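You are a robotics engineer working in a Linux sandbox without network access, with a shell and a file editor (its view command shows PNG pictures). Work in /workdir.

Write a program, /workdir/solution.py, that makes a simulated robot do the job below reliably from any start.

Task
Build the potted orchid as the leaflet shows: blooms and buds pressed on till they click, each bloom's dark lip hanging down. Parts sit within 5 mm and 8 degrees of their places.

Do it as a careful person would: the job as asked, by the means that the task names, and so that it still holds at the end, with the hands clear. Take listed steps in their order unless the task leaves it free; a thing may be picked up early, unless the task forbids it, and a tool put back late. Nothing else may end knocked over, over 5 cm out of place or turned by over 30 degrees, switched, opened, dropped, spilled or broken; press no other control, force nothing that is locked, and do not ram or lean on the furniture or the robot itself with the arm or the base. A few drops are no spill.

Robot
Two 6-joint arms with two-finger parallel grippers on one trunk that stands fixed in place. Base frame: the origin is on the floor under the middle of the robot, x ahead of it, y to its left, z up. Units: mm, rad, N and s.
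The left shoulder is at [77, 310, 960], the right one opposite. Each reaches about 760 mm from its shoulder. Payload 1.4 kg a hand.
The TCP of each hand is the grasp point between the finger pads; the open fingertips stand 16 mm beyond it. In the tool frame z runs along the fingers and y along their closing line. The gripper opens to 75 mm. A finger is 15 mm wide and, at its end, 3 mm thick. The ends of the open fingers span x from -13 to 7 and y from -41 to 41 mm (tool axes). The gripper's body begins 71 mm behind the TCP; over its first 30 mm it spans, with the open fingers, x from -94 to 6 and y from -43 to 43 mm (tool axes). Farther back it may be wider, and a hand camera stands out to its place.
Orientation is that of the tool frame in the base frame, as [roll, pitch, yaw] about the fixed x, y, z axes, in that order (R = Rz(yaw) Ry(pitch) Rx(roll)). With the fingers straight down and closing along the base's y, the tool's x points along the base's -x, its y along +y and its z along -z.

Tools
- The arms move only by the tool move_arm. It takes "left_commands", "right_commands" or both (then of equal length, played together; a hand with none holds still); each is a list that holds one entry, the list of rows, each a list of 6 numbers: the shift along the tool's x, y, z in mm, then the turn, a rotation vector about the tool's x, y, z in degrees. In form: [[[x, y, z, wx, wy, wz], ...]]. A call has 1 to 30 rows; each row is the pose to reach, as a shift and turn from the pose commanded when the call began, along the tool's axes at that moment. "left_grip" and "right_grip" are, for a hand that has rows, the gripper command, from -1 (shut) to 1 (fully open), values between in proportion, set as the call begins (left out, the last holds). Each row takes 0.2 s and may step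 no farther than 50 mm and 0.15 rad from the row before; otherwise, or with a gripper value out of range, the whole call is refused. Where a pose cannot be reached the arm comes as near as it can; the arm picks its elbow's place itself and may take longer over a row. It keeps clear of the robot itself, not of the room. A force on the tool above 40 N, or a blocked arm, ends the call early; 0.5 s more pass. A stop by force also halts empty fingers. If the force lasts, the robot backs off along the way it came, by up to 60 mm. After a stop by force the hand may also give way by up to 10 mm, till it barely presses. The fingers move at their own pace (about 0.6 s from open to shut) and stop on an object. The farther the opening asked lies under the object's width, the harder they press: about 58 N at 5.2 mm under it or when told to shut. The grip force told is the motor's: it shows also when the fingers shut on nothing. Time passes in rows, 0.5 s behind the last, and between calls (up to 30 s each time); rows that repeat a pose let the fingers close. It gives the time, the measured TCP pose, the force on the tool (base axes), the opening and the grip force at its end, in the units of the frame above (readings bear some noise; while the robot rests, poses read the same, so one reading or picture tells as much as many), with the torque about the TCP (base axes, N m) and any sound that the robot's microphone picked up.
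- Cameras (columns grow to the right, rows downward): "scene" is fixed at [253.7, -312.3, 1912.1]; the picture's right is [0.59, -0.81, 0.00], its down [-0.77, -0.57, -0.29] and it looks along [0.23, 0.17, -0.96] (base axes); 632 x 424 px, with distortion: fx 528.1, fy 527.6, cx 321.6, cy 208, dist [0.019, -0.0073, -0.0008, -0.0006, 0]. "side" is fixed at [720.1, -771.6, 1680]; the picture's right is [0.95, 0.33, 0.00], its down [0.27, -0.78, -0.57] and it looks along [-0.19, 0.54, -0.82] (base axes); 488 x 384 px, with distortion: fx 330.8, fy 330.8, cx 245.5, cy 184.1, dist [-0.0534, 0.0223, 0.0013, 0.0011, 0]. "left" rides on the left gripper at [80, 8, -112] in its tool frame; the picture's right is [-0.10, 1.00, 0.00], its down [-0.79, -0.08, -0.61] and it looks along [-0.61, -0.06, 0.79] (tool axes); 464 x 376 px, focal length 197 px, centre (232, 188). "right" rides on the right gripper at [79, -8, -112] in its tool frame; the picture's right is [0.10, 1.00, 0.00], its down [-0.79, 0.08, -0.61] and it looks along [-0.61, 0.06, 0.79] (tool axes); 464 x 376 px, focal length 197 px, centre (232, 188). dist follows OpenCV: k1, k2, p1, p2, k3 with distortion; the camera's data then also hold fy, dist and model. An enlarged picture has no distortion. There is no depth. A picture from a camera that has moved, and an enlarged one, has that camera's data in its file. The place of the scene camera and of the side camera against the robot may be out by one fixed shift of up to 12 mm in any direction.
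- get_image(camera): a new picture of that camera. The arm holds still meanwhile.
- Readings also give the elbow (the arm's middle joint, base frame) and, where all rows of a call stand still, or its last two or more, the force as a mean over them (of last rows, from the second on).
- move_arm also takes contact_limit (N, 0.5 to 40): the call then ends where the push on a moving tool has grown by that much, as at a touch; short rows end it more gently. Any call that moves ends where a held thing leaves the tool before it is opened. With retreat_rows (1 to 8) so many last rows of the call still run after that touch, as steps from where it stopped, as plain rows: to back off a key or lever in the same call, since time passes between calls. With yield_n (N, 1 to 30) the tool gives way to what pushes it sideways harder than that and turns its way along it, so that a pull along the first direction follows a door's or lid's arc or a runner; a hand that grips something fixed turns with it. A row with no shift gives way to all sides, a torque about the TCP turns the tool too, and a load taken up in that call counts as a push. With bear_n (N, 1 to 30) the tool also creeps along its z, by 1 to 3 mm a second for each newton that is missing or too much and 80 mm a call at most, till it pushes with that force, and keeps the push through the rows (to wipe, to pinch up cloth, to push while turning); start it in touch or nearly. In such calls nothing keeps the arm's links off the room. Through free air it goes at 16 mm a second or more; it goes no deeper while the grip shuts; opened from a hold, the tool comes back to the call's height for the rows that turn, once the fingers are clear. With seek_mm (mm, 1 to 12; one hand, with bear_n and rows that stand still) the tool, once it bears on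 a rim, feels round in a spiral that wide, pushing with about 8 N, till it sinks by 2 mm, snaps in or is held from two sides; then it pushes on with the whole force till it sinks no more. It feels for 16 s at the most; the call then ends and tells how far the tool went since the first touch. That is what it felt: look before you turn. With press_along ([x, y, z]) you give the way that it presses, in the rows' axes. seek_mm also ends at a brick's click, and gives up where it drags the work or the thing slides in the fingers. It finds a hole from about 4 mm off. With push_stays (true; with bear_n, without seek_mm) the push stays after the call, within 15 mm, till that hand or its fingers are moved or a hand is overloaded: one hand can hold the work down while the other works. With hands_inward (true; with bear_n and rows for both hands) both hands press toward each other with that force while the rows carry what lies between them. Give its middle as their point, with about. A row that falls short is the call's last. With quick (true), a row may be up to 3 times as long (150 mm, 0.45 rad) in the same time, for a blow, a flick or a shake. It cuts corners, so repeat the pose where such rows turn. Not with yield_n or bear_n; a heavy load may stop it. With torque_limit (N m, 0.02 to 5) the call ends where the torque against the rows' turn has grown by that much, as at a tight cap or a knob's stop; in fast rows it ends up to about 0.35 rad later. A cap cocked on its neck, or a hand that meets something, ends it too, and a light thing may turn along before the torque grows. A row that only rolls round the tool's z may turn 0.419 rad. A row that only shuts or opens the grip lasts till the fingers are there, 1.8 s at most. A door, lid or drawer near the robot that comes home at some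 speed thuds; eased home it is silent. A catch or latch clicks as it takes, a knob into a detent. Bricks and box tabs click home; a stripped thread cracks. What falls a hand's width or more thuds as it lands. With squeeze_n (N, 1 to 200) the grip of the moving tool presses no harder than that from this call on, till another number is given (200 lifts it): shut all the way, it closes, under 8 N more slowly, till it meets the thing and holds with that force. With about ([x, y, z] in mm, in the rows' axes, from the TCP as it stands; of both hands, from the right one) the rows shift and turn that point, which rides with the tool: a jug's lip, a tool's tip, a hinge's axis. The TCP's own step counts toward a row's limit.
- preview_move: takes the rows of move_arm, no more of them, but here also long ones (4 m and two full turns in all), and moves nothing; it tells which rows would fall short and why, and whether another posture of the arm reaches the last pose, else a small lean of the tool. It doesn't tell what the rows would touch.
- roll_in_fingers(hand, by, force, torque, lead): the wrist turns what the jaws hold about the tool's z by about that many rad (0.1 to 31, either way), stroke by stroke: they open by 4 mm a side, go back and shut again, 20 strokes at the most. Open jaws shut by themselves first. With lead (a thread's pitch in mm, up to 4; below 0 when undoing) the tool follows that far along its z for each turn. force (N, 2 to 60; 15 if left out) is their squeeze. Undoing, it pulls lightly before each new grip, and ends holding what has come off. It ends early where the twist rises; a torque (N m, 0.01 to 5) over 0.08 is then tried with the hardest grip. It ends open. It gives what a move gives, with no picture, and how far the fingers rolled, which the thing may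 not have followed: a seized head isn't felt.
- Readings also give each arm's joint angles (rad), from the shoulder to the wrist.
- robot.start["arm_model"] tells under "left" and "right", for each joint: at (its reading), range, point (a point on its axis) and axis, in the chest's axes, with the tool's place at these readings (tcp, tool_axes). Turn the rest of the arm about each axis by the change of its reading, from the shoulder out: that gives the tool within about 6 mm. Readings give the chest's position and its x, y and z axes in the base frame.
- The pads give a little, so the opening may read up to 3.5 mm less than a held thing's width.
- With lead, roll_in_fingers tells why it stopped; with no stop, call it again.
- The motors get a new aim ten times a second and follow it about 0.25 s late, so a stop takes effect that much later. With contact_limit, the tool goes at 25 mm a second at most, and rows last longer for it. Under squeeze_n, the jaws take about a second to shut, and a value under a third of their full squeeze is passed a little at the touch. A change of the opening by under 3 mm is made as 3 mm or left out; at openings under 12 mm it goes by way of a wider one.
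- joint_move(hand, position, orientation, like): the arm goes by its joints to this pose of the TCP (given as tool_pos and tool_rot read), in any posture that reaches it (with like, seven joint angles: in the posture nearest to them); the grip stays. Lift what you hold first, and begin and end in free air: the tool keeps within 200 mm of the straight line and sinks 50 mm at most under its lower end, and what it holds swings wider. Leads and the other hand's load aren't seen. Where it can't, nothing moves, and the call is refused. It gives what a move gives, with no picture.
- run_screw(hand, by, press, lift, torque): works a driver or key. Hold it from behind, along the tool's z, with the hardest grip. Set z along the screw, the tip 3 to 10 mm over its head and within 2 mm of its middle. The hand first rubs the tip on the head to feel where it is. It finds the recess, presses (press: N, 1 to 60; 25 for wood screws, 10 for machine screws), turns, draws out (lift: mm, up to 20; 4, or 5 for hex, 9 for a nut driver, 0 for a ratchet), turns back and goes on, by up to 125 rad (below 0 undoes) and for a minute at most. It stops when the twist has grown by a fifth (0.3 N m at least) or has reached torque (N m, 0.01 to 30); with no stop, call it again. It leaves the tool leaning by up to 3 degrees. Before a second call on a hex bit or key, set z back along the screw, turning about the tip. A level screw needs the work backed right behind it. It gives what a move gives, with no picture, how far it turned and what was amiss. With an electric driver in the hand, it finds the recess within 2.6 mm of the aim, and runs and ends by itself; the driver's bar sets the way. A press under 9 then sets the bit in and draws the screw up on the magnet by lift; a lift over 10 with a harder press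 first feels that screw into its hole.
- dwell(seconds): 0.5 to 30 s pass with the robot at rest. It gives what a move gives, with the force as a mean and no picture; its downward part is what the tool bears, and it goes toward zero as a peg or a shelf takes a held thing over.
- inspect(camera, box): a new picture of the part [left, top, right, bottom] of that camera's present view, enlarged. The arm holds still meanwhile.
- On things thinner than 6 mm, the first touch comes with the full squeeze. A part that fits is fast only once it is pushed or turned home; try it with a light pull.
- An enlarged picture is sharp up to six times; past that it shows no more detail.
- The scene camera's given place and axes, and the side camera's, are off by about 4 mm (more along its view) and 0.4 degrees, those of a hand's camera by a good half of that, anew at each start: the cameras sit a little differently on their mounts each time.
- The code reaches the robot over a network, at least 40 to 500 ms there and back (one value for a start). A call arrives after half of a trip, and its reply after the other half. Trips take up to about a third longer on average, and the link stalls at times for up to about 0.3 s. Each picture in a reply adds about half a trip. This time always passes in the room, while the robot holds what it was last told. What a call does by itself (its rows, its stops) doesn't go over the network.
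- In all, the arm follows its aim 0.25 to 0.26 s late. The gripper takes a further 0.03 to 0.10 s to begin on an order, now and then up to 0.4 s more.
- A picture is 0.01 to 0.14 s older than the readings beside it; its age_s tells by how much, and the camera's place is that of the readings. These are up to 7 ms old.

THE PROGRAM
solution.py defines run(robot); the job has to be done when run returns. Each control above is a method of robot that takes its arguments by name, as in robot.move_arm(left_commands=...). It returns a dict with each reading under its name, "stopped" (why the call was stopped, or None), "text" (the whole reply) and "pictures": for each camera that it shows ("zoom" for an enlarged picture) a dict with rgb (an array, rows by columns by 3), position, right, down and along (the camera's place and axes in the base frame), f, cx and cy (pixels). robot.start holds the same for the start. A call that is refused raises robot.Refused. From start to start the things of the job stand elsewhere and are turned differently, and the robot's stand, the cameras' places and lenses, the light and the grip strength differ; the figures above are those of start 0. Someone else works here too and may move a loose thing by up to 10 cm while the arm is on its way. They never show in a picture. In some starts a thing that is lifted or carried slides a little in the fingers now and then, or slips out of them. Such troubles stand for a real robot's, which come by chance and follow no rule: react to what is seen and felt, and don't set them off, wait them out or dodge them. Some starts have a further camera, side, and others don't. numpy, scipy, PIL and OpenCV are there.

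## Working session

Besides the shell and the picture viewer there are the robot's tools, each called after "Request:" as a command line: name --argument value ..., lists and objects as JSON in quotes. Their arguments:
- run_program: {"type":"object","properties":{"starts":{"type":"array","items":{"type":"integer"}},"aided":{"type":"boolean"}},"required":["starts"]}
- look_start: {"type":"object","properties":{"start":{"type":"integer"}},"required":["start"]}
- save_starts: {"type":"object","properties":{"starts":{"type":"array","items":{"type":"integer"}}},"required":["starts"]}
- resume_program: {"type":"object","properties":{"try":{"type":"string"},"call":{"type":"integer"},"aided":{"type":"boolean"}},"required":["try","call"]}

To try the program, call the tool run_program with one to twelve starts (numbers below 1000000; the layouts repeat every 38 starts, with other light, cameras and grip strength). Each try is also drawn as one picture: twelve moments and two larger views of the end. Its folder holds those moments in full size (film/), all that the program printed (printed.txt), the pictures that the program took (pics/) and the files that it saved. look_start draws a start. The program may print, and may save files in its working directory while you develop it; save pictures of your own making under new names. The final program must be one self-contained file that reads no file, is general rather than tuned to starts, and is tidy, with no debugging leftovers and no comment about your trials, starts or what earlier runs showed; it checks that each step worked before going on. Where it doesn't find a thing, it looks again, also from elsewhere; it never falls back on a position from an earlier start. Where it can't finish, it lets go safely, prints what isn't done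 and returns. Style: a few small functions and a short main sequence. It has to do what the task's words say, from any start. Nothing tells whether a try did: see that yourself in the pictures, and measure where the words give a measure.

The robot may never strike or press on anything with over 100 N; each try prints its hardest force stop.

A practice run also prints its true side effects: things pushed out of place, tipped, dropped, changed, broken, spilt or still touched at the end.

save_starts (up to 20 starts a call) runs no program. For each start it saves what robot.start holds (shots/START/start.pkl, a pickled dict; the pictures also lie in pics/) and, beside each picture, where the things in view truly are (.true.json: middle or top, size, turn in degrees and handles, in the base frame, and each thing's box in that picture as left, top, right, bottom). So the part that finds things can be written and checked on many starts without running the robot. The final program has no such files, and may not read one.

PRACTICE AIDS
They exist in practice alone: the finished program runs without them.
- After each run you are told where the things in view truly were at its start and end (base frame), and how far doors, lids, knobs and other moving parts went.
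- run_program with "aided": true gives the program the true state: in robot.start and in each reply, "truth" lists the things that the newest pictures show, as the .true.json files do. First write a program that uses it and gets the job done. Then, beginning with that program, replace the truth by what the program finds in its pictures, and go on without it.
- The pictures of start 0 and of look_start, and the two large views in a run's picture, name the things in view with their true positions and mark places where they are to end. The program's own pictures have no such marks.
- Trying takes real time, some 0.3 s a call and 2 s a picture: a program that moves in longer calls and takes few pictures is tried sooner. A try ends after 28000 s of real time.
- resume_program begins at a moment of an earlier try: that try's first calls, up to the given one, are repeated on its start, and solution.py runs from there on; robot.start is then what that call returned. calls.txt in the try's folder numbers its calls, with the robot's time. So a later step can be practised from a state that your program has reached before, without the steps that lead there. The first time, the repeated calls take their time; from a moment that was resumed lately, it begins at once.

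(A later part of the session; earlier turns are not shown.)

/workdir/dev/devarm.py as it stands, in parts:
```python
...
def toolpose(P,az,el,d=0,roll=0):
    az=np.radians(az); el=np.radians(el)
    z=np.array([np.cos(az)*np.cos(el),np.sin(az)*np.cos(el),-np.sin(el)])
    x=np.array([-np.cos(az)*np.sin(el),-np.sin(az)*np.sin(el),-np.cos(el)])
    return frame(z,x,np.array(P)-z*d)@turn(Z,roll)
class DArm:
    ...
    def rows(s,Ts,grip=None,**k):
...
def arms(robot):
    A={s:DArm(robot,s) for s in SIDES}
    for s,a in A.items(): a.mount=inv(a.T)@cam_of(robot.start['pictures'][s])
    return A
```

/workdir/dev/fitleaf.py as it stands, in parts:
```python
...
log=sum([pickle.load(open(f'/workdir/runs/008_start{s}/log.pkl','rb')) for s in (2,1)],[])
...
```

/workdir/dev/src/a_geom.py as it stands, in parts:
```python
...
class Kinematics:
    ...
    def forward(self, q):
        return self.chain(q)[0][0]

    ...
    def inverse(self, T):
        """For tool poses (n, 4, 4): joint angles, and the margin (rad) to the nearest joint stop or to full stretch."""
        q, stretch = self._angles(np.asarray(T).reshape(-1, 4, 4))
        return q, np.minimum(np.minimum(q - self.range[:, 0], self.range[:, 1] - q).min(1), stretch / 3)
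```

View /workdir/pics/a.png

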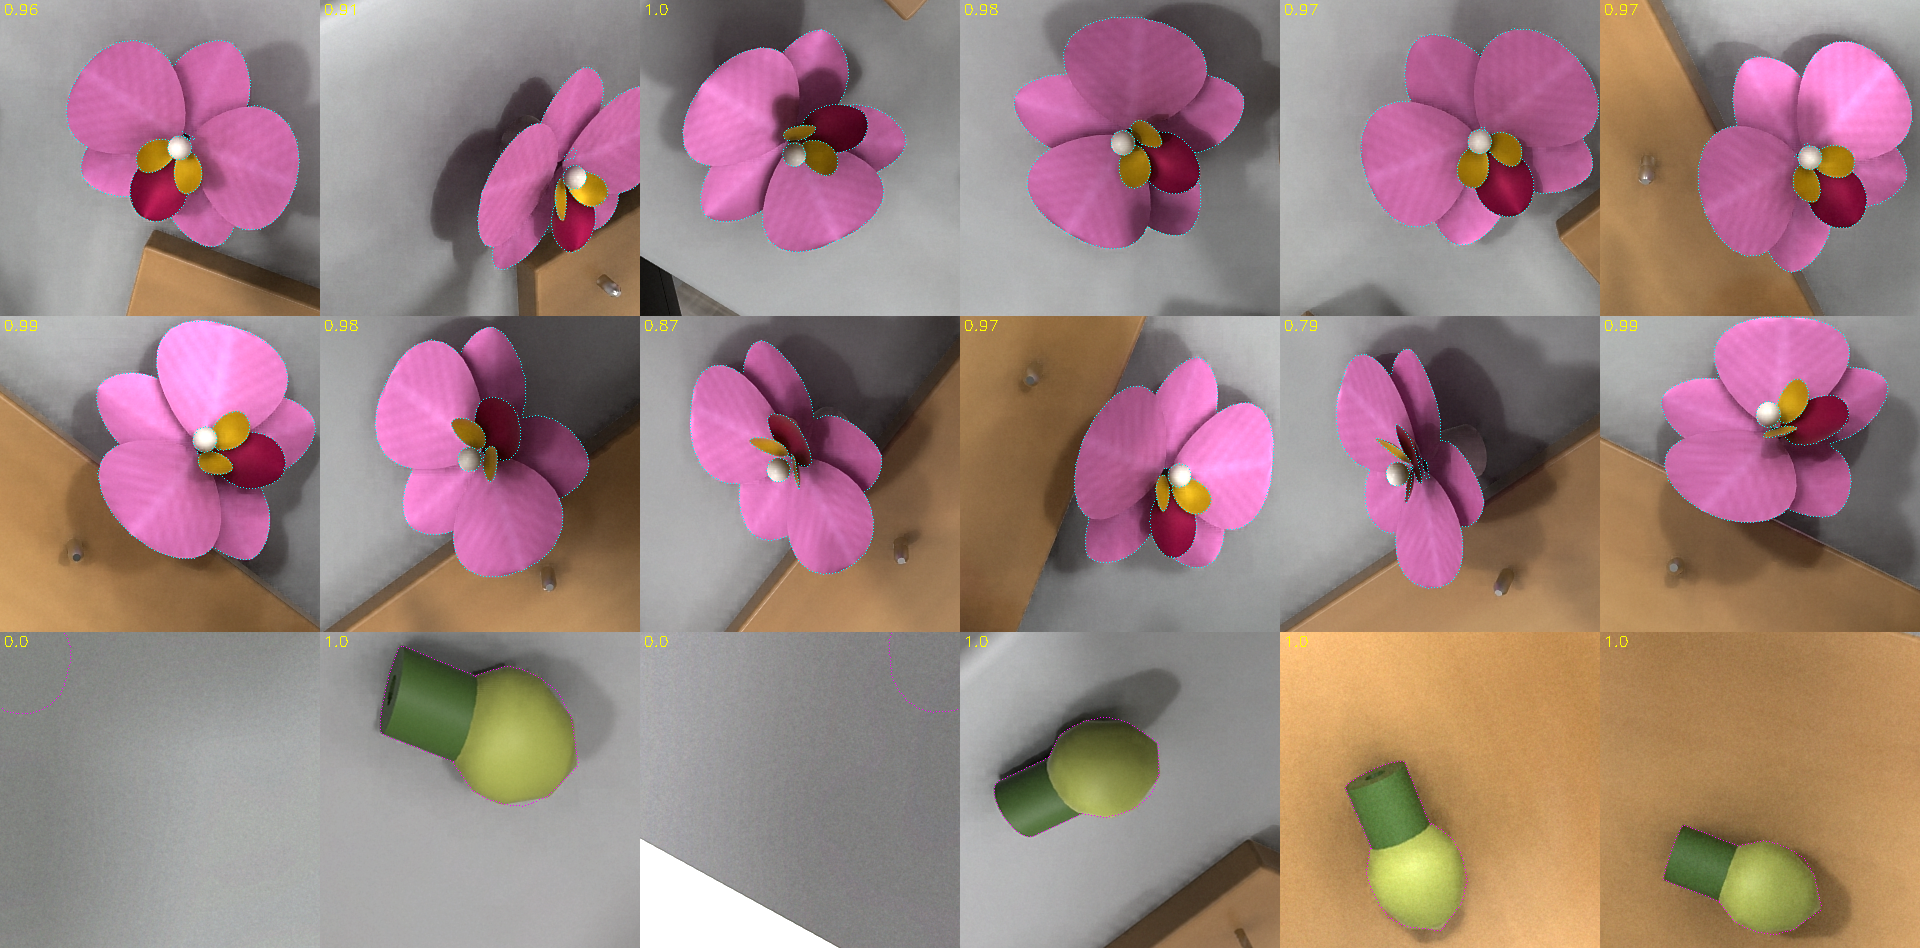

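```bash
cd /workdir
cat > dev/e5.py <<'EOF'
def run(robot):
    A=arms(robot); L=[]
    a=A['right']; T0=toolpose([450,-200,950],10,30)
    r=robot.joint_move(hand='right',position=T0[:3,3].tolist(),orientation=Rotation.from_matrix(T0[:3,:3]).as_euler('xyz').tolist()); a.cmd=T0
    qc=a.K.inverse(T0)[0][0]
    def step(tag,qc,hold=1):
        r=a.rows([a.K.forward(qc)]*hold); L.append((tag,qc.copy(),r['t'],a.K.inverse(a.T)[0][0],np.array(r['right_joint angles'])[[0,1,3,4,5,6]]))
    b=np.array([8,22,20,13,10,12])*1e-3
    for sg in (1,-1):
        qc=qc+sg*2*b; step('pre',qc,3)
        for i in range(50): qc=qc+sg*0.001; step('all',qc)
    for j in range(6):
        e=np.eye(6)[j]
        qc=qc+e*2*b; step('pre',qc,3)
        for i in range(25): qc=qc+e*0.001; step(f'j{j}',qc)
    pickle.dump(L,open('log.pkl','wb'))
EOF
cat dev/src/a_geom.py dev/devarm.py dev/e5.py > solution.py; python3 -c "import matplotlib; print(matplotlib.__version__)"
```

```text
Traceback (most recent call last):
  File "<string>", line 1, in <module>
    import matplotlib; print(matplotlib.__version__)
    ^^^^^^^^^^^^^^^^^
ModuleNotFoundError: No module named 'matplotlib'
```

Request:
run_program --starts '[2]'

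```text
start 2: the program ran to its end; ended at 205 s after 259 calls; force stops 0; side effects: none; picture: runs/009_start2/film.png
truly, at the start (base frame, mm): orchid pot middle [480.0, -4.0, 779.0], turned 84.0 degrees; long orchid leaf middle [379.0, -69.0, 755.0], turned -109.0 degrees; long orchid leaf middle [378.0, 88.0, 770.0], turned -1.0 degrees; short orchid leaf middle [356.0, 20.0, 770.0], turned -1.0 degrees; short orchid leaf middle [289.0, -121.0, 762.0], turned 4.0 degrees; tall flower spike middle [622.0, 333.0, 759.0], turned -36.0 degrees; short flower spike middle [503.0, -347.0, 759.0], turned -105.0 degrees; orchid bloom middle [291.0, 170.0, 749.0], turned 78.0 degrees; orchid bloom middle [410.0, 182.0, 757.0], turned -57.0 degrees; orchid bloom middle [310.0, 267.0, 750.0], turned -179.0 degrees; orchid bloom middle [549.0, 116.0, 749.0], turned 162.0 degrees; orchid bloom middle [341.0, 332.0, 757.0], turned -82.0 degrees; orchid bloom middle [415.0, 330.0, 757.0], turned -137.0 degrees; orchid bud middle [273.0, 430.0, 747.0], turned -141.0 degrees; orchid bloom middle [341.0, -187.0, 757.0], turned -98.0 degrees; orchid bloom middle [298.0, -341.0, 749.0], turned -100.0 degrees
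truly, at the end (base frame, mm): orchid pot middle [480.0, -4.0, 779.0], turned 84.0 degrees; long orchid leaf middle [379.0, -69.0, 755.0], turned -109.0 degrees; long orchid leaf middle [378.0, 88.0, 770.0], turned -1.0 degrees; short orchid leaf middle [356.0, 20.0, 770.0], turned -1.0 degrees; short orchid leaf middle [289.0, -121.0, 762.0], turned 4.0 degrees; tall flower spike middle [622.0, 333.0, 759.0], turned -36.0 degrees; short flower spike middle [503.0, -347.0, 759.0], turned -105.0 degrees; orchid bloom middle [291.0, 170.0, 749.0], turned 78.0 degrees; orchid bloom middle [410.0, 182.0, 757.0], turned -57.0 degrees; orchid bloom middle [310.0, 267.0, 750.0], turned -179.0 degrees; orchid bloom middle [549.0, 116.0, 749.0], turned 162.0 degrees; orchid bloom middle [341.0, 332.0, 757.0], turned -82.0 degrees; orchid bloom middle [415.0, 330.0, 757.0], turned -137.0 degrees; orchid bud middle [273.0, 430.0, 747.0], turned -141.0 degrees; orchid bloom middle [341.0, -187.0, 757.0], turned -98.0 degrees; orchid bloom middle [298.0, -341.0, 749.0], turned -100.0 degrees
```

```bash
cd /workdir; d=$(ls -d runs/* | tail -1); cat > dev/an2.py <<'EOF'
import pickle,sys,numpy as np
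np.set_printoptions(precision=1,suppress=True,linewidth=250)
L=pickle.load(open(sys.argv[1],'rb'))
for j in range(6):
    for sl in (slice(0,51),slice(51,102)):
        q=np.array([l[3][j] for l in L[sl]])*1000; c=np.array([l[1][j] for l in L[sl]])*1000
        print('all J',j+1,'lag0',round(c[0]-q[0],1),'lagN',round(c[-1]-q[-1],1),' '.join(f'{x:.1f}' for x in np.diff(q)).replace('-0.0','0').replace('0.0','0'))
for j in range(6):
    l=L[102+26*j:102+26*(j+1)]; q=np.array([x[3] for x in l])*1000; c=np.array([x[1] for x in l])*1000
    print('one J',j+1,'lag0',round(c[0,j]-q[0,j],1),'lagN',round(c[-1,j]-q[-1,j],1),' '.join(f'{x:.1f}' for x in np.diff(q[:,j])).replace('-0.0','0').replace('0.0','0'),'others',q[-1]-q[0])
EOF
python3 dev/an2.py $d/log.pkl
```

```text
all J 1 lag0 3.9 lagN 6.8 0.5 -1.2 0.3 0.3 3.7 -0.6 1.8 -0.6 2.9 -0.9 1.0 0.8 -0.7 5.6 3.3 -0.5 0.8 4.2 0.6 -1.1 1.1 -1.0 1.2 0.2 0.8 2.5 0.8 0.5 5.6 -1.9 2.2 0.1 3.7 0.7 0.7 0.5 0 0.1 1.6 -0.2 1.0 -0.1 1.4 -0.6 2.5 1.8 1.6 0 0.2 -0.3
all J 1 lag0 -1.8 lagN -4.4 0.4 -0.2 -0.9 -3.2 0.8 -1.6 -1.3 -0.5 -2.2 0.5 0.2 -0.7 -3.0 1.6 -0.7 -0.7 -0.2 -3.9 -2.5 -0.2 -0.2 -2.0 0.1 1.3 -5.9 -1.9 0.6 -3.2 -1.6 0.8 -2.0 0.7 0.4 -1.2 -3.1 -1.5 -3.3 -0.8 -2.7 0.8 0.2 -1.0 0 0.9 -0.1 -0.9 -2.1 -0.1 -1.7 0.2
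all J 2 lag0 9.4 lagN 3.4 0.3 0 3.3 -0.5 1.9 -0.4 -0.1 0.5 1.4 0.5 2.6 1.2 0.2 0.6 1.1 0.3 -0.2 0.4 0.1 2.7 0.5 0.5 5.7 0.8 1.4 0.5 6.9 0.6 0.2 0 0.6 -0.4 -1.0 0.6 0.8 1.5 0 -0.7 1.3 3.9 0.2 3.0 1.9 1.8 3.6 0.3 -0.5 0.5 2.8 2.7
all J 2 lag0 -23.2 lagN -20.2 -0.1 0.1 -1.6 -3.9 -1.5 -1.7 -0.1 -0.6 -1.2 -2.8 0.7 -0.9 -0.4 0.5 -2.4 -0.7 0.7 -0.8 -7.9 0.2 0.4 -0.7 0.2 0.6 -3.8 -2.1 0.5 -2.4 -1.4 -3.3 0.3 -0.6 -0.7 -2.8 -1.1 -0.3 -0.6 -0.4 -0.9 -0.9 0.3 -0.9 -3.3 -2.2 -0.1 0.2 -2.4 0.5 -0.3 -0.4
all J 3 lag0 7.7 lagN 12.9 -1.0 2.8 2.3 0.4 -0.6 0.8 2.4 2.5 -0.2 2.3 -1.2 -0.8 2.2 1.0 -0.3 0.5 1.2 4.2 1.3 0.8 0.3 0.4 3.5 0.8 3.5 3.7 -1.1 0.9 -0.6 0 -0.1 0.3 -0.1 1.8 -1.2 0.9 -0.4 0.7 3.9 2.4 0.3 0.5 -1.9 2.0 1.2 0.9 -0.5 0.5 2.4 -0.6
all J 3 lag0 -12.2 lagN -6.3 -0.9 0.1 -0.3 -0.4 -2.7 0.8 1.7 -1.8 -3.4 -1.7 -5.1 1.5 -1.0 0.5 -2.0 1.4 -5.9 -1.0 2.0 -2.4 -7.3 0.4 -3.0 -1.5 2.2 -0.7 -1.5 -2.1 0.8 -0.9 -1.6 1.2 0 0 -1.5 0.2 0.8 0.2 -3.4 -1.5 -3.9 -1.5 -1.4 0.8 -0.8 -3.6 -1.6 -4.5 -0.5 1.1
all J 4 lag0 6.7 lagN 22.5 2.8 0.1 -3.5 0.2 1.1 -0.5 1.9 -2.1 1.3 0 0.8 1.8 -2.4 0.7 1.6 4.1 0.2 1.7 -1.4 4.5 1.4 0.8 -1.9 -0.6 3.2 -2.0 0.3 -1.4 3.4 1.9 0 0 4.7 -2.1 2.4 -0.4 3.3 0 1.3 -0.2 1.6 -1.5 4.1 -2.9 -0.2 0.4 3.1 1.0 -0.1 1.8
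all J 4 lag0 -3.2 lagN -19.2 1.2 -1.3 -0.4 -0.2 3.2 -1.6 -3.9 2.2 -1.5 1.6 1.5 -2.8 0.8 -2.9 1.4 -4.9 0.3 1.1 -1.6 0.2 3.8 -2.0 -0.3 1.3 -3.0 0.5 0.2 -2.7 -3.7 3.2 1.1 -2.7 -3.2 -2.3 0.3 -1.1 -6.5 -2.0 3.2 -1.5 0.5 -1.7 -2.3 -5.5 0.9 0.3 1.7 -1.0 0.6 -2.6
all J 5 lag0 12.6 lagN 10.9 1.1 -2.8 1.1 1.6 4.1 -0.5 3.1 -1.5 6.2 -2.6 2.6 0.7 -0.7 3.5 4.5 -2.0 2.1 3.2 0.5 -1.6 1.9 -3.0 1.5 0 -0.1 2.2 0.9 0.4 9.5 -1.9 3.2 0.1 6.1 2.6 -1.2 -0.3 -0.3 -0.4 2.5 -0.5 0 -0.3 0.1 -1.1 4.6 4.2 0.7 -0.3 0 -2.2
all J 5 lag0 -9.4 lagN -5.4 1.5 0 -2.0 -3.4 0.7 -3.0 -2.7 -1.4 -0.7 0.7 1.7 -1.9 -4.8 1.5 0.2 -1.7 2.3 -6.5 -3.5 -0.2 -1.4 -2.6 -0.8 3.8 -7.2 -2.7 1.5 -0.6 -3.6 1.3 -2.2 0.4 2.2 0.1 -3.9 -2.5 -3.9 -2.4 -1.3 1.4 0.3 -0.9 0.6 1.0 -0.1 -1.4 -3.6 -0.1 -3.6 1.0
all J 6 lag0 6.3 lagN 6.5 1.1 -1.5 0.4 -0.4 1.8 -0.3 1.5 -0.2 2.0 -1.4 0.8 6.0 0.2 3.0 -0.7 0.9 1.8 2.1 0.3 0.3 0.3 -0.4 1.0 0.2 1.4 0.6 1.9 0.3 8.4 -0.3 2.7 0.1 0.9 0.5 -0.6 1.9 0.4 1.3 1.8 2.6 2.2 0.2 0.2 -1.6 1.6 1.4 -0.6 0.2 2.1 1.6
all J 6 lag0 -8.3 lagN -3.9 -0.4 -0.2 -2.2 -1.3 0.4 -3.9 -1.1 -0.3 -0.3 -0.1 -0.8 -2.0 -0.7 0.8 -2.1 -2.2 -0.7 -1.3 -1.8 0.3 -1.7 -3.9 0.3 1.5 -1.7 -0.2 0.2 -3.9 -2.6 1.6 -2.4 -5.1 1.0 -0.1 -0.3 0.2 -3.7 -1.3 -1.1 -1.7 -0.2 0.2 -1.3 0.3 -0.1 -1.4 -1.3 0.5 -1.0 -5.5
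one J 1 lag0 6.3 lagN 5.7 2.3 0.2 0.6 0.3 1.6 1.0 3.1 3.2 0 0.3 1.8 0 -0.1 0.5 0 -0.4 1.0 1.5 0.3 0 1.8 2.6 3.3 0.3 0.3 others [25.6 -1.5 -8.  -5.6 -1.1  0.5]
one J 2 lag0 11.5 lagN 6.3 0.6 2.3 0.8 0.6 4.0 0 2.7 0.2 -0.2 0.5 0.1 0.4 0.2 4.6 0.4 0.6 6.5 0.5 0.1 -0.1 0.7 0.9 0.6 3.4 -0.2 others [ 1.  30.2 -2.3 -2.9 -0.9  0.1]
one J 3 lag0 21.6 lagN 27.5 -0.1 1.1 0.2 0.6 0.1 1.1 -1.3 1.3 0.3 0.7 -2.0 3.8 2.4 2.3 -0.7 1.1 0.1 1.7 2.8 -0.7 0.8 0.2 1.8 0.6 0.8 others [ 0.7  4.5 19.1 -1.5  0.6 -1.9]
one J 4 lag0 0.4 lagN 6.0 -0.5 -0.5 -0.5 3.1 -0.4 -1.7 3.4 -0.5 2.4 -1.0 0 -0.5 4.3 0.7 0 -1.2 -0.2 1.9 1.5 0 -0.5 0.1 0.1 7.0 2.2 others [ 2.1  6.8  2.  19.4  1.6 -1.1]
one J 5 lag0 12.8 lagN 21.4 -0.4 -0.2 -0.3 -1.2 10.2 1.2 -1.1 0.3 -0.5 0 -0.5 0 4.9 2.4 -0.3 0 -0.1 -1.8 0 0 4.7 -0.4 0 -0.3 -0.1 others [-4.7  3.5  0.4 -0.1 16.4 -3.4]
one J 6 lag0 20.1 lagN 17.0 -0.4 3.3 0 -0.4 1.8 1.0 0.1 0 1.8 1.8 0.5 3.2 1.3 0.1 0.7 1.8 0.1 0 5.1 0.8 -0.3 0 0 5.3 0.6 others [-1.4 -0.1  1.   2.4  2.4 28.1]
```

```bash
cd /workdir; ls dev dev/src runs; wc -l dev/src/*.py; cat dev/src/a_geom.py dev/src/b_models.py dev/src/c_vision.py
```

```text
dev:
004_zoom.json
004_zoom.png
006_zoom.json
006_zoom.png
009_zoom.json
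009_zoom.png
012_zoom.json
012_zoom.png
016_zoom.json
016_zoom.png
an1.py
an2.py
armerr.py
armerr5.pkl
bloom.pkl
common.py
devarm.py
e1.py
e2.py
e3.py
e4.py
e5.py
fitbloom.py
fitleaf.py
fitpot.py
fitpot2.py
fitspike.py
kin0.py
mont.py
show.py
spike_short.pkl
spike_tall.pkl
src
t1.py
tmp.pkl
tr.py
tr2.py

dev/src:
a_geom.py
b_models.py
c_vision.py

runs:
002_start0
003_start0
004_start0
004_start5
005_start0
006_start5
007_start5
008_start1
008_start2
009_start2
  138 dev/src/a_geom.py
   49 dev/src/b_models.py
  171 dev/src/c_vision.py
  358 total
import cv2
import numpy as np
from scipy.spatial import cKDTree
from scipy.spatial.transform import Rotation

X, Y, Z = np.eye(3)
SIDES = ("left", "right")


# ---------------------------------------------------------------- geometry

def unit(v):
    v = np.asarray(v, float)
    return v / (np.linalg.norm(v, axis=-1, keepdims=True) + 1e-12)


def pose(R=None, p=(0, 0, 0)):
    T = np.eye(4)
    T[:3, 3] = p
    if R is not None:
        T[:3, :3] = R
    return T


def shift(x=0.0, y=0.0, z=0.0):
    return pose(p=(x, y, z))


def turn(axis, degrees):
    return pose(Rotation.from_rotvec(unit(axis) * np.radians(degrees)).as_matrix())


def frame(z, x, p=(0, 0, 0)):
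    """The pose at p whose z axis is z and whose x axis is nearest to x."""
    z = unit(z)
    x = unit(np.asarray(x, float) - z * (z @ x))
    return pose(np.c_[x, np.cross(z, x), z], p)


def inv(T):
    return np.linalg.inv(T)


def apply(T, points):
    return np.asarray(points, float) @ np.swapaxes(T[..., :3, :3], -1, -2) + (T[:3, 3] if T.ndim == 2 else T[:, None, :3, 3])


def twist(T):
    """Shift (mm) and rotation vector (rad) of a pose."""
    return np.r_[T[:3, 3], Rotation.from_matrix(T[:3, :3]).as_rotvec()]


def untwist(v):
    return pose(Rotation.from_rotvec(v[3:]).as_matrix(), v[:3])


def gap(A, B):
    """Distance (mm) and angle (degrees) between two poses."""
    d = twist(inv(A) @ B)
    return np.linalg.norm(d[:3]), np.degrees(np.linalg.norm(d[3:]))


def angle(a, b):
    return np.degrees(np.arccos(np.clip(unit(a) @ unit(b), -1, 1)))


def wrap(a):
    return (a + np.pi) % (2 * np.pi) - np.pi


class Kinematics:
    """One arm: a turntable, three parallel joints and a wrist whose last two axes meet."""

    JOINTS = [0, 1, 3, 4, 5, 6]

    def __init__(self, start, side):
        model, chest = start["arm_model"][side], np.array(start["chest position"])
        self.at = np.array(model["at"])[self.JOINTS]
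        self.range = np.array(model["range"])[self.JOINTS]
        self.points = np.array(model["point"])[self.JOINTS] + chest
        self.axes = unit(np.array(model["axis"])[self.JOINTS])
        tool_axes = Rotation.from_matrix(np.array(model["tool_axes"]).T).as_matrix()
        self.tool = pose(tool_axes, np.array(model["tcp"]) + chest)
        p, a = self.points, self.axes
        wrist = p[4] + a[4] * ((p[5] - p[4]) @ a[4])
        self.wrist_in_tool = apply(inv(self.tool), wrist)
        ahead = np.cross(a[1], Z)
        plane = [complex((v - p[0]) @ ahead, v[2]) for v in (p[1], p[2], p[3], wrist)]
        self.shoulder, self.links = plane[0], np.diff(plane)
        self.offset = np.zeros(6)
        self.offset = self.at - self._angles(self.tool[None])[0][0]

    def chain(self, q):
        """For joint angles (n, 6): the tool poses, and each joint's point and axis."""
        q = np.atleast_2d(q)
        T = np.tile(np.eye(4), (len(q), 1, 1))
        points, axes = [], []
        for i in range(6):
            points.append(T[:, :3, :3] @ self.points[i] + T[:, :3, 3])
            axes.append(T[:, :3, :3] @ self.axes[i])
            step = np.tile(np.eye(4), (len(q), 1, 1))
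            step[:, :3, :3] = Rotation.from_rotvec(np.outer(q[:, i] - self.at[i], self.axes[i])).as_matrix()
            step[:, :3, 3] = self.points[i] - step[:, :3, :3] @ self.points[i]
            T = T @ step
        return T @ self.tool, np.stack(points, 1), np.stack(axes, 1)

    def forward(self, q):
        return self.chain(q)[0][0]

    def jacobian(self, q):
        T, points, axes = (v[0] for v in self.chain(q))
        return np.r_[np.cross(axes, T[:3, 3] - points).T, axes.T]

    def _angles(self, T):
        w = T[:, :3, :3] @ self.wrist_in_tool + T[:, :3, 3]
        flat = (w[:, 0] - self.points[0, 0]) + 1j * (w[:, 1] - self.points[0, 1])
        heading = np.angle(flat)
        ahead = np.c_[np.cos(heading), np.sin(heading), 0 * heading]
        left = np.cross(Z, ahead)
        z = T[:, :3, 2]
        pitch = np.arctan2(z[:, 2], np.sum(z * ahead, 1))
        lean = np.arcsin(np.clip(np.sum(z * left, 1), -1, 1))
        up = Z * np.cos(pitch)[:, None] - ahead * np.sin(pitch)[:, None]
        roll = np.arctan2(np.sum(T[:, :3, 1] * up, 1), -np.sum(T[:, :3, 0] * up, 1))
        l1, l2, l3 = np.abs(self.links)
        d = np.abs(flat) + 1j * w[:, 2] - l3 * np.exp(1j * pitch) - self.shoulder
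        cosine = (np.abs(d) ** 2 - l1 ** 2 - l2 ** 2) / (2 * l1 * l2)
        bend = np.arccos(np.clip(cosine, -1, 1))
        upper = np.angle(d) + np.arctan2(l2 * np.sin(bend), l1 + l2 * np.cos(bend))
        a, hand = self.axes, self.tool[:3, 2]
        q = np.c_[heading * np.sign(a[0, 2]), -upper, bend, wrap(upper - bend - pitch),
                  lean * np.sign(np.cross(a[4], hand) @ a[3]), roll * np.sign(a[5] @ hand)]
        return q + self.offset, np.where(np.abs(cosine) < 1, bend - 0.15, -0.15 - (np.abs(cosine) - 1))

    def inverse(self, T):
        """For tool poses (n, 4, 4): joint angles, and the margin (rad) to the nearest joint stop or to full stretch."""
        q, stretch = self._angles(np.asarray(T).reshape(-1, 4, 4))
        return q, np.minimum(np.minimum(q - self.range[:, 0], self.range[:, 1] - q).min(1), stretch / 3)


# ---------------------------------------------------------------- the parts

PIXEL_CENTRE = 0.5
EDGE_WEIGHT = 0.25

COLOURS = {
    "leaf": lambda r, g, b: (g - np.maximum(r, b)) / (g + 0.05) * 5 - 0.3,
    "stem": lambda r, g, b: np.minimum((g - b) * 6 - 0.3 * (g + 0.05), (g - r) * 5 + 0.7 * (g + 0.05)) / (g + 0.05),
    "soil": lambda r, g, b: np.minimum(g - b, 4 * (g - 0.92 * r)) * 4,
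    "slot": lambda r, g, b: 1 - (g - b) * 3.5,
    "petal": lambda r, g, b: (np.minimum(r, 1.5 * b) - g - np.maximum(g - b, 0) * 3) / (r + 0.1) * 4 - 0.25,
    "lip": lambda r, g, b: np.minimum(r - 2.6 * g, 3 * (r - 1.3 * b)) / (r + 0.08) * 2.5,
    "lobe": lambda r, g, b: np.minimum(g - 1.9 * b, 3 * (r - g)) / (g + 0.08) * 2.5,
    "column": lambda r, g, b: np.minimum(g - 0.68 * r, b - 0.45 * r) / (r + 0.08) * 5,
    "bud": lambda r, g, b: np.minimum((g - b) * 5 - 0.6 * (g + 0.05), (g - r) * 7 + 0.9 * (g + 0.05)) / (g + 0.05),
}


class Model:
    """A rigid thing as convex pieces, each of one colour."""

    def __init__(self, pieces, covers=None):
        self.vertices = np.concatenate([np.asarray(v, float) for v, _ in pieces])
        ends = np.cumsum([len(v) for v, _ in pieces])
        self.pieces = [(np.arange(e - len(v), e), colour) for e, (v, colour) in zip(ends, pieces)]
        self.colours = sorted({colour for _, colour in pieces if colour})
        self.covers = covers or {}
        self.middle = (self.vertices.min(0) + self.vertices.max(0)) / 2


def box(xs, ys, zs):
    return np.array([(x, y, z) for x in xs for y in ys for z in zs], float)


def ring(centre, axis, radius, n=10):
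    T = frame(axis, np.array([0.31, 0.57, 0.76]), centre)
    a = np.arange(n) * 2 * np.pi / n
    return apply(T, np.c_[np.cos(a), np.sin(a), 0 * a] * radius)


def rod(a, b, radius, n=10):
    a, b = np.asarray(a, float), np.asarray(b, float)
    return np.r_[ring(a, b - a, radius, n), ring(b, b - a, radius, n)]


def ball(centre, radius):
    return np.concatenate([ring(np.asarray(centre) + Z * radius * np.sin(a), Z, radius * np.cos(a)) for a in np.radians([-75, -45, -15, 15, 45, 75])])


# ---------------------------------------------------------------- fitting models to pictures

class View:
    """An undistorted picture, its camera, and maps of how well each pixel matches a colour."""

    def __init__(self, picture, white, camera=None):
        self.rgb = picture["rgb"].astype(np.float32) / np.float32(white)
        self.f, self.centre = picture["f"], np.array([picture["cx"], picture["cy"]]) - PIXEL_CENTRE
        axes = Rotation.from_matrix(np.c_[picture["right"], picture["down"], picture["along"]]).as_matrix()
        self.camera = pose(axes, picture["position"]) if camera is None else camera
        self.shape = self.rgb.shape[:2]
        self.hidden = np.zeros(self.shape, np.uint8)
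        self.maps = {}

    def project(self, points):
        c = apply(inv(self.camera), points)
        return c[..., :2] / np.maximum(c[..., 2:], 5.0) * self.f + self.centre

    def ray(self, pixels):
        p = (np.asarray(pixels, float) - self.centre) / self.f
        return unit(np.concatenate([p, np.ones_like(p[..., :1])], -1)) @ self.camera[:3, :3].T

    def at_height(self, pixels, z):
        ray, eye = self.ray(pixels), self.camera[:3, 3]
        return eye + ray * ((z - eye[2]) / ray[..., 2:])

    def scale(self, point):
        """Pixels per mm at a point."""
        return self.f / max(apply(inv(self.camera), point)[2], 20.0)

    def colour(self, name):
        if name not in self.maps:
            r, g, b = cv2.split(cv2.GaussianBlur(self.rgb, (0, 0), 1.0))
            self.maps[name] = np.clip(COLOURS[name](r, g, b), 0, 1).astype(np.float32)
        return self.maps[name]

    def paint(self, model, T, colour=None, image=None):
        """The silhouette of a model, or of its pieces of one colour."""
        image = np.zeros(self.shape, np.uint8) if image is None else image
        pixels = np.round(np.clip(self.project(apply(T, model.vertices)), -4000, 4000) * 16).astype(np.int32)
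        for piece, name in model.pieces:
            if colour in (None, name):
                cv2.fillConvexPoly(image, cv2.convexHull(pixels[piece]), 1, shift=4)
        return image

    def hide(self, model, T, border=3):
        """Leave out what a model covers."""
        self.hidden |= cv2.dilate(self.paint(model, T), np.ones((2 * border + 1,) * 2, np.uint8))


def sample(image, pixels, outside=0):
    p = pixels.astype(np.float32).reshape(len(pixels), -1, 2)
    return cv2.remap(image, p[..., 0], p[..., 1], cv2.INTER_LINEAR, borderValue=outside).reshape(pixels.shape[:-1] + image.shape[2:])


def outline(view, model, T, spacing=5.0):
    """Points on the visible borders of a model's colours: vertex pairs and shares, outward normals, colours."""
    pixels = np.clip(view.project(apply(T, model.vertices)), -4000, 4000)
    found = []
    for colour in model.colours:
        hulls = [piece[cv2.convexHull(pixels[piece].astype(np.float32), returnPoints=False)[:, 0]]
                 for piece, name in model.pieces if name == colour]
        a, b = np.concatenate(hulls), np.concatenate([np.roll(h, -1) for h in hulls])
        step = pixels[b] - pixels[a]
        run = np.r_[0, np.cumsum(np.linalg.norm(step, axis=1))]
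        at = np.arange(spacing / 2, run[-1], max(spacing, run[-1] / 6000))
        k = np.searchsorted(run, at) - 1
        share = (at - run[k]) / (run[k + 1] - run[k])
        point, normal = pixels[a[k]] + step[k] * share[:, None], unit(step[k, ::-1] * [1, -1])
        if len(point):
            cover = view.paint(model, T, colour) | view.hidden
            for other in model.covers.get(colour, ()):
                cover |= view.paint(model, T, other)
            keep = (sample(cover, point + 2.2 * normal, 1) == 0) & (sample(view.hidden, point - 2 * normal, 1) == 0)
            found.append((a[k][keep], b[k][keep], share[keep], normal[keep], np.full(keep.sum(), colour)))
    return [np.concatenate(v) for v in zip(*found)] if found else [np.zeros(0, int)] * 5


def find_edges(view, points, normals, colours, reach):
    """How far along each normal the colour really ends (pixels), and how clearly."""
    steps = np.arange(-reach - 4, reach + 5, dtype=float)
    lines = points[:, None] + normals[:, None] * steps[:, None]
    value = np.zeros(lines.shape[:2], np.float32)
    for name in set(colours):
        value[colours == name] = sample(view.colour(name), lines[colours == name])
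    drop = (value[:, :-8] + value[:, 1:-7] + value[:, 2:-6] - value[:, 6:-2] - value[:, 7:-1] - value[:, 8:]) / 3
    drop += 0.5 * (value[:, 3:-5] - value[:, 5:-3])
    blind = sample(view.hidden, lines, 1) > 0
    drop[blind[:, :-8] | blind[:, 8:]] = 0
    best = np.argmax(drop * (1 - 0.4 * (steps[4:-4] / reach) ** 2), 1)
    rows = np.arange(len(points))
    near = best[:, None] + np.arange(9)
    rgb = sample(view.rgb, lines[rows[:, None], near])
    slope = np.maximum(np.einsum("nkc,nc->nk", np.diff(rgb, axis=1), rgb[:, 7] - rgb[:, 1]), 0) ** 2
    middle = slope @ (np.arange(8) - 3.5) / (slope.sum(1) + 1e-12)
    return steps[4:-4][best] + middle, drop[rows, best]


def fit(model, T, views, spread, reaches=(16, 10, 6, 4, 3, 3), prior=None):
    """Move a model onto its edges in the views.

    spread: how far the pose may differ from the prior, as a 6 x 6 information matrix in the model's frame.
    Returns the pose, the share of its outline that was found, and the information matrix of the result."""
    prior = T if prior is None else prior
    share, information = 0.0, spread
    for reach in reaches:
        terms = []
        for view in views:
            a, b, t, normal, colour = outline(view, model, T)
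            if len(a) >= 8:
                local = model.vertices[a] + (model.vertices[b] - model.vertices[a]) * t[:, None]
                pixel = view.project(apply(T, local))
                offset, clear = find_edges(view, pixel, normal, colour, reach)
                terms.append((view, local, normal, np.sum(pixel * normal, 1) + offset, clear > 0.3))
        if not terms:
            return T, 0.0, spread
        for _ in range(3):
            information, pull, hits = spread.copy(), spread @ twist(inv(T) @ prior), []
            for view, local, normal, target, seen in terms:
                M = inv(view.camera) @ T
                c = apply(M, local)
                miss = target - np.sum(view.project(apply(T, local)) * normal, 1)
                slope = (np.c_[normal, -np.sum(normal * c[:, :2], 1) / c[:, 2]] * (view.f / c[:, 2:])) @ M[:3, :3]
                jac = np.c_[slope, np.cross(local, slope)]
                weight = seen / (1 + (miss / max(reach / 3, 1.0)) ** 2) ** 2 * EDGE_WEIGHT
                information = information + jac.T @ (jac * weight[:, None])
                pull = pull + jac.T @ (miss * weight)
                hits.append(seen & (np.abs(miss) < max(1.5, 0.45 * view.scale(T[:3, 3]))))
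            T = T @ untwist(np.linalg.solve(information, pull))
        share = np.concatenate(hits).mean()
    return T, share, information


def leeway(T, mm, degrees, about=(0, 0, 0)):
    """Information matrix, in the frame T, of a point of it known to mm and a turn known to degrees (base axes)."""
    to_base = np.kron(np.eye(2), T[:3, :3])
    to_base[:3, 3:] = T[:3, :3] @ np.cross(np.eye(3), about).T
    sigma = np.r_[np.broadcast_to(mm, 3), np.radians(np.broadcast_to(degrees, 3))]
    return to_base.T @ np.diag(sigma ** -2.0) @ to_base


def slide(view, model, T, reach_mm, twists=(0,)):
    """The pose whose silhouette matches best among those shifted across the line of sight and turned about it."""
    middle = apply(T, model.middle)
    sight, scale = unit(middle - view.camera[:3, 3]), view.scale(middle)
    k = min(1.0, 1.2 / scale)
    pad = int(reach_mm * scale * k) + 2

    def small(image):
        return cv2.resize(image.astype(np.float32), None, fx=k, fy=k, interpolation=cv2.INTER_AREA)

    seen = {c: cv2.copyMakeBorder(small(np.where(view.hidden, 0, view.colour(c) - 0.3)), pad, pad, pad, pad, cv2.BORDER_CONSTANT, value=0)
            for c in model.colours}
    far = np.hypot(*np.mgrid[-pad:pad + 1, -pad:pad + 1]) / pad
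    best = (-np.inf, T)
    for degrees in twists:
        U = shift(*middle) @ turn(sight, degrees) @ shift(*-middle) @ T
        total = 0
        for c in model.colours:
            mask = small(view.paint(model, U, c))
            ring = cv2.dilate(mask, np.ones((5, 5), np.uint8)) - mask
            total = total + cv2.matchTemplate(seen[c], mask - 0.5 * ring, cv2.TM_CCORR) / np.sqrt(mask.sum() + 20)
        total = total * (1 - 0.2 * far ** 2)
        row, col = np.unravel_index(np.argmax(total), total.shape)
        if total[row, col] > best[0]:
            ray = view.ray(view.project(middle) + (np.array([col, row]) - pad) / k)
            eye, swing = view.camera[:3, 3], np.cross(sight, ray)
            best = (total[row, col], shift(*eye) @ untwist(np.r_[0, 0, 0, swing]) @ shift(*-eye) @ U)
    return best[1]
```

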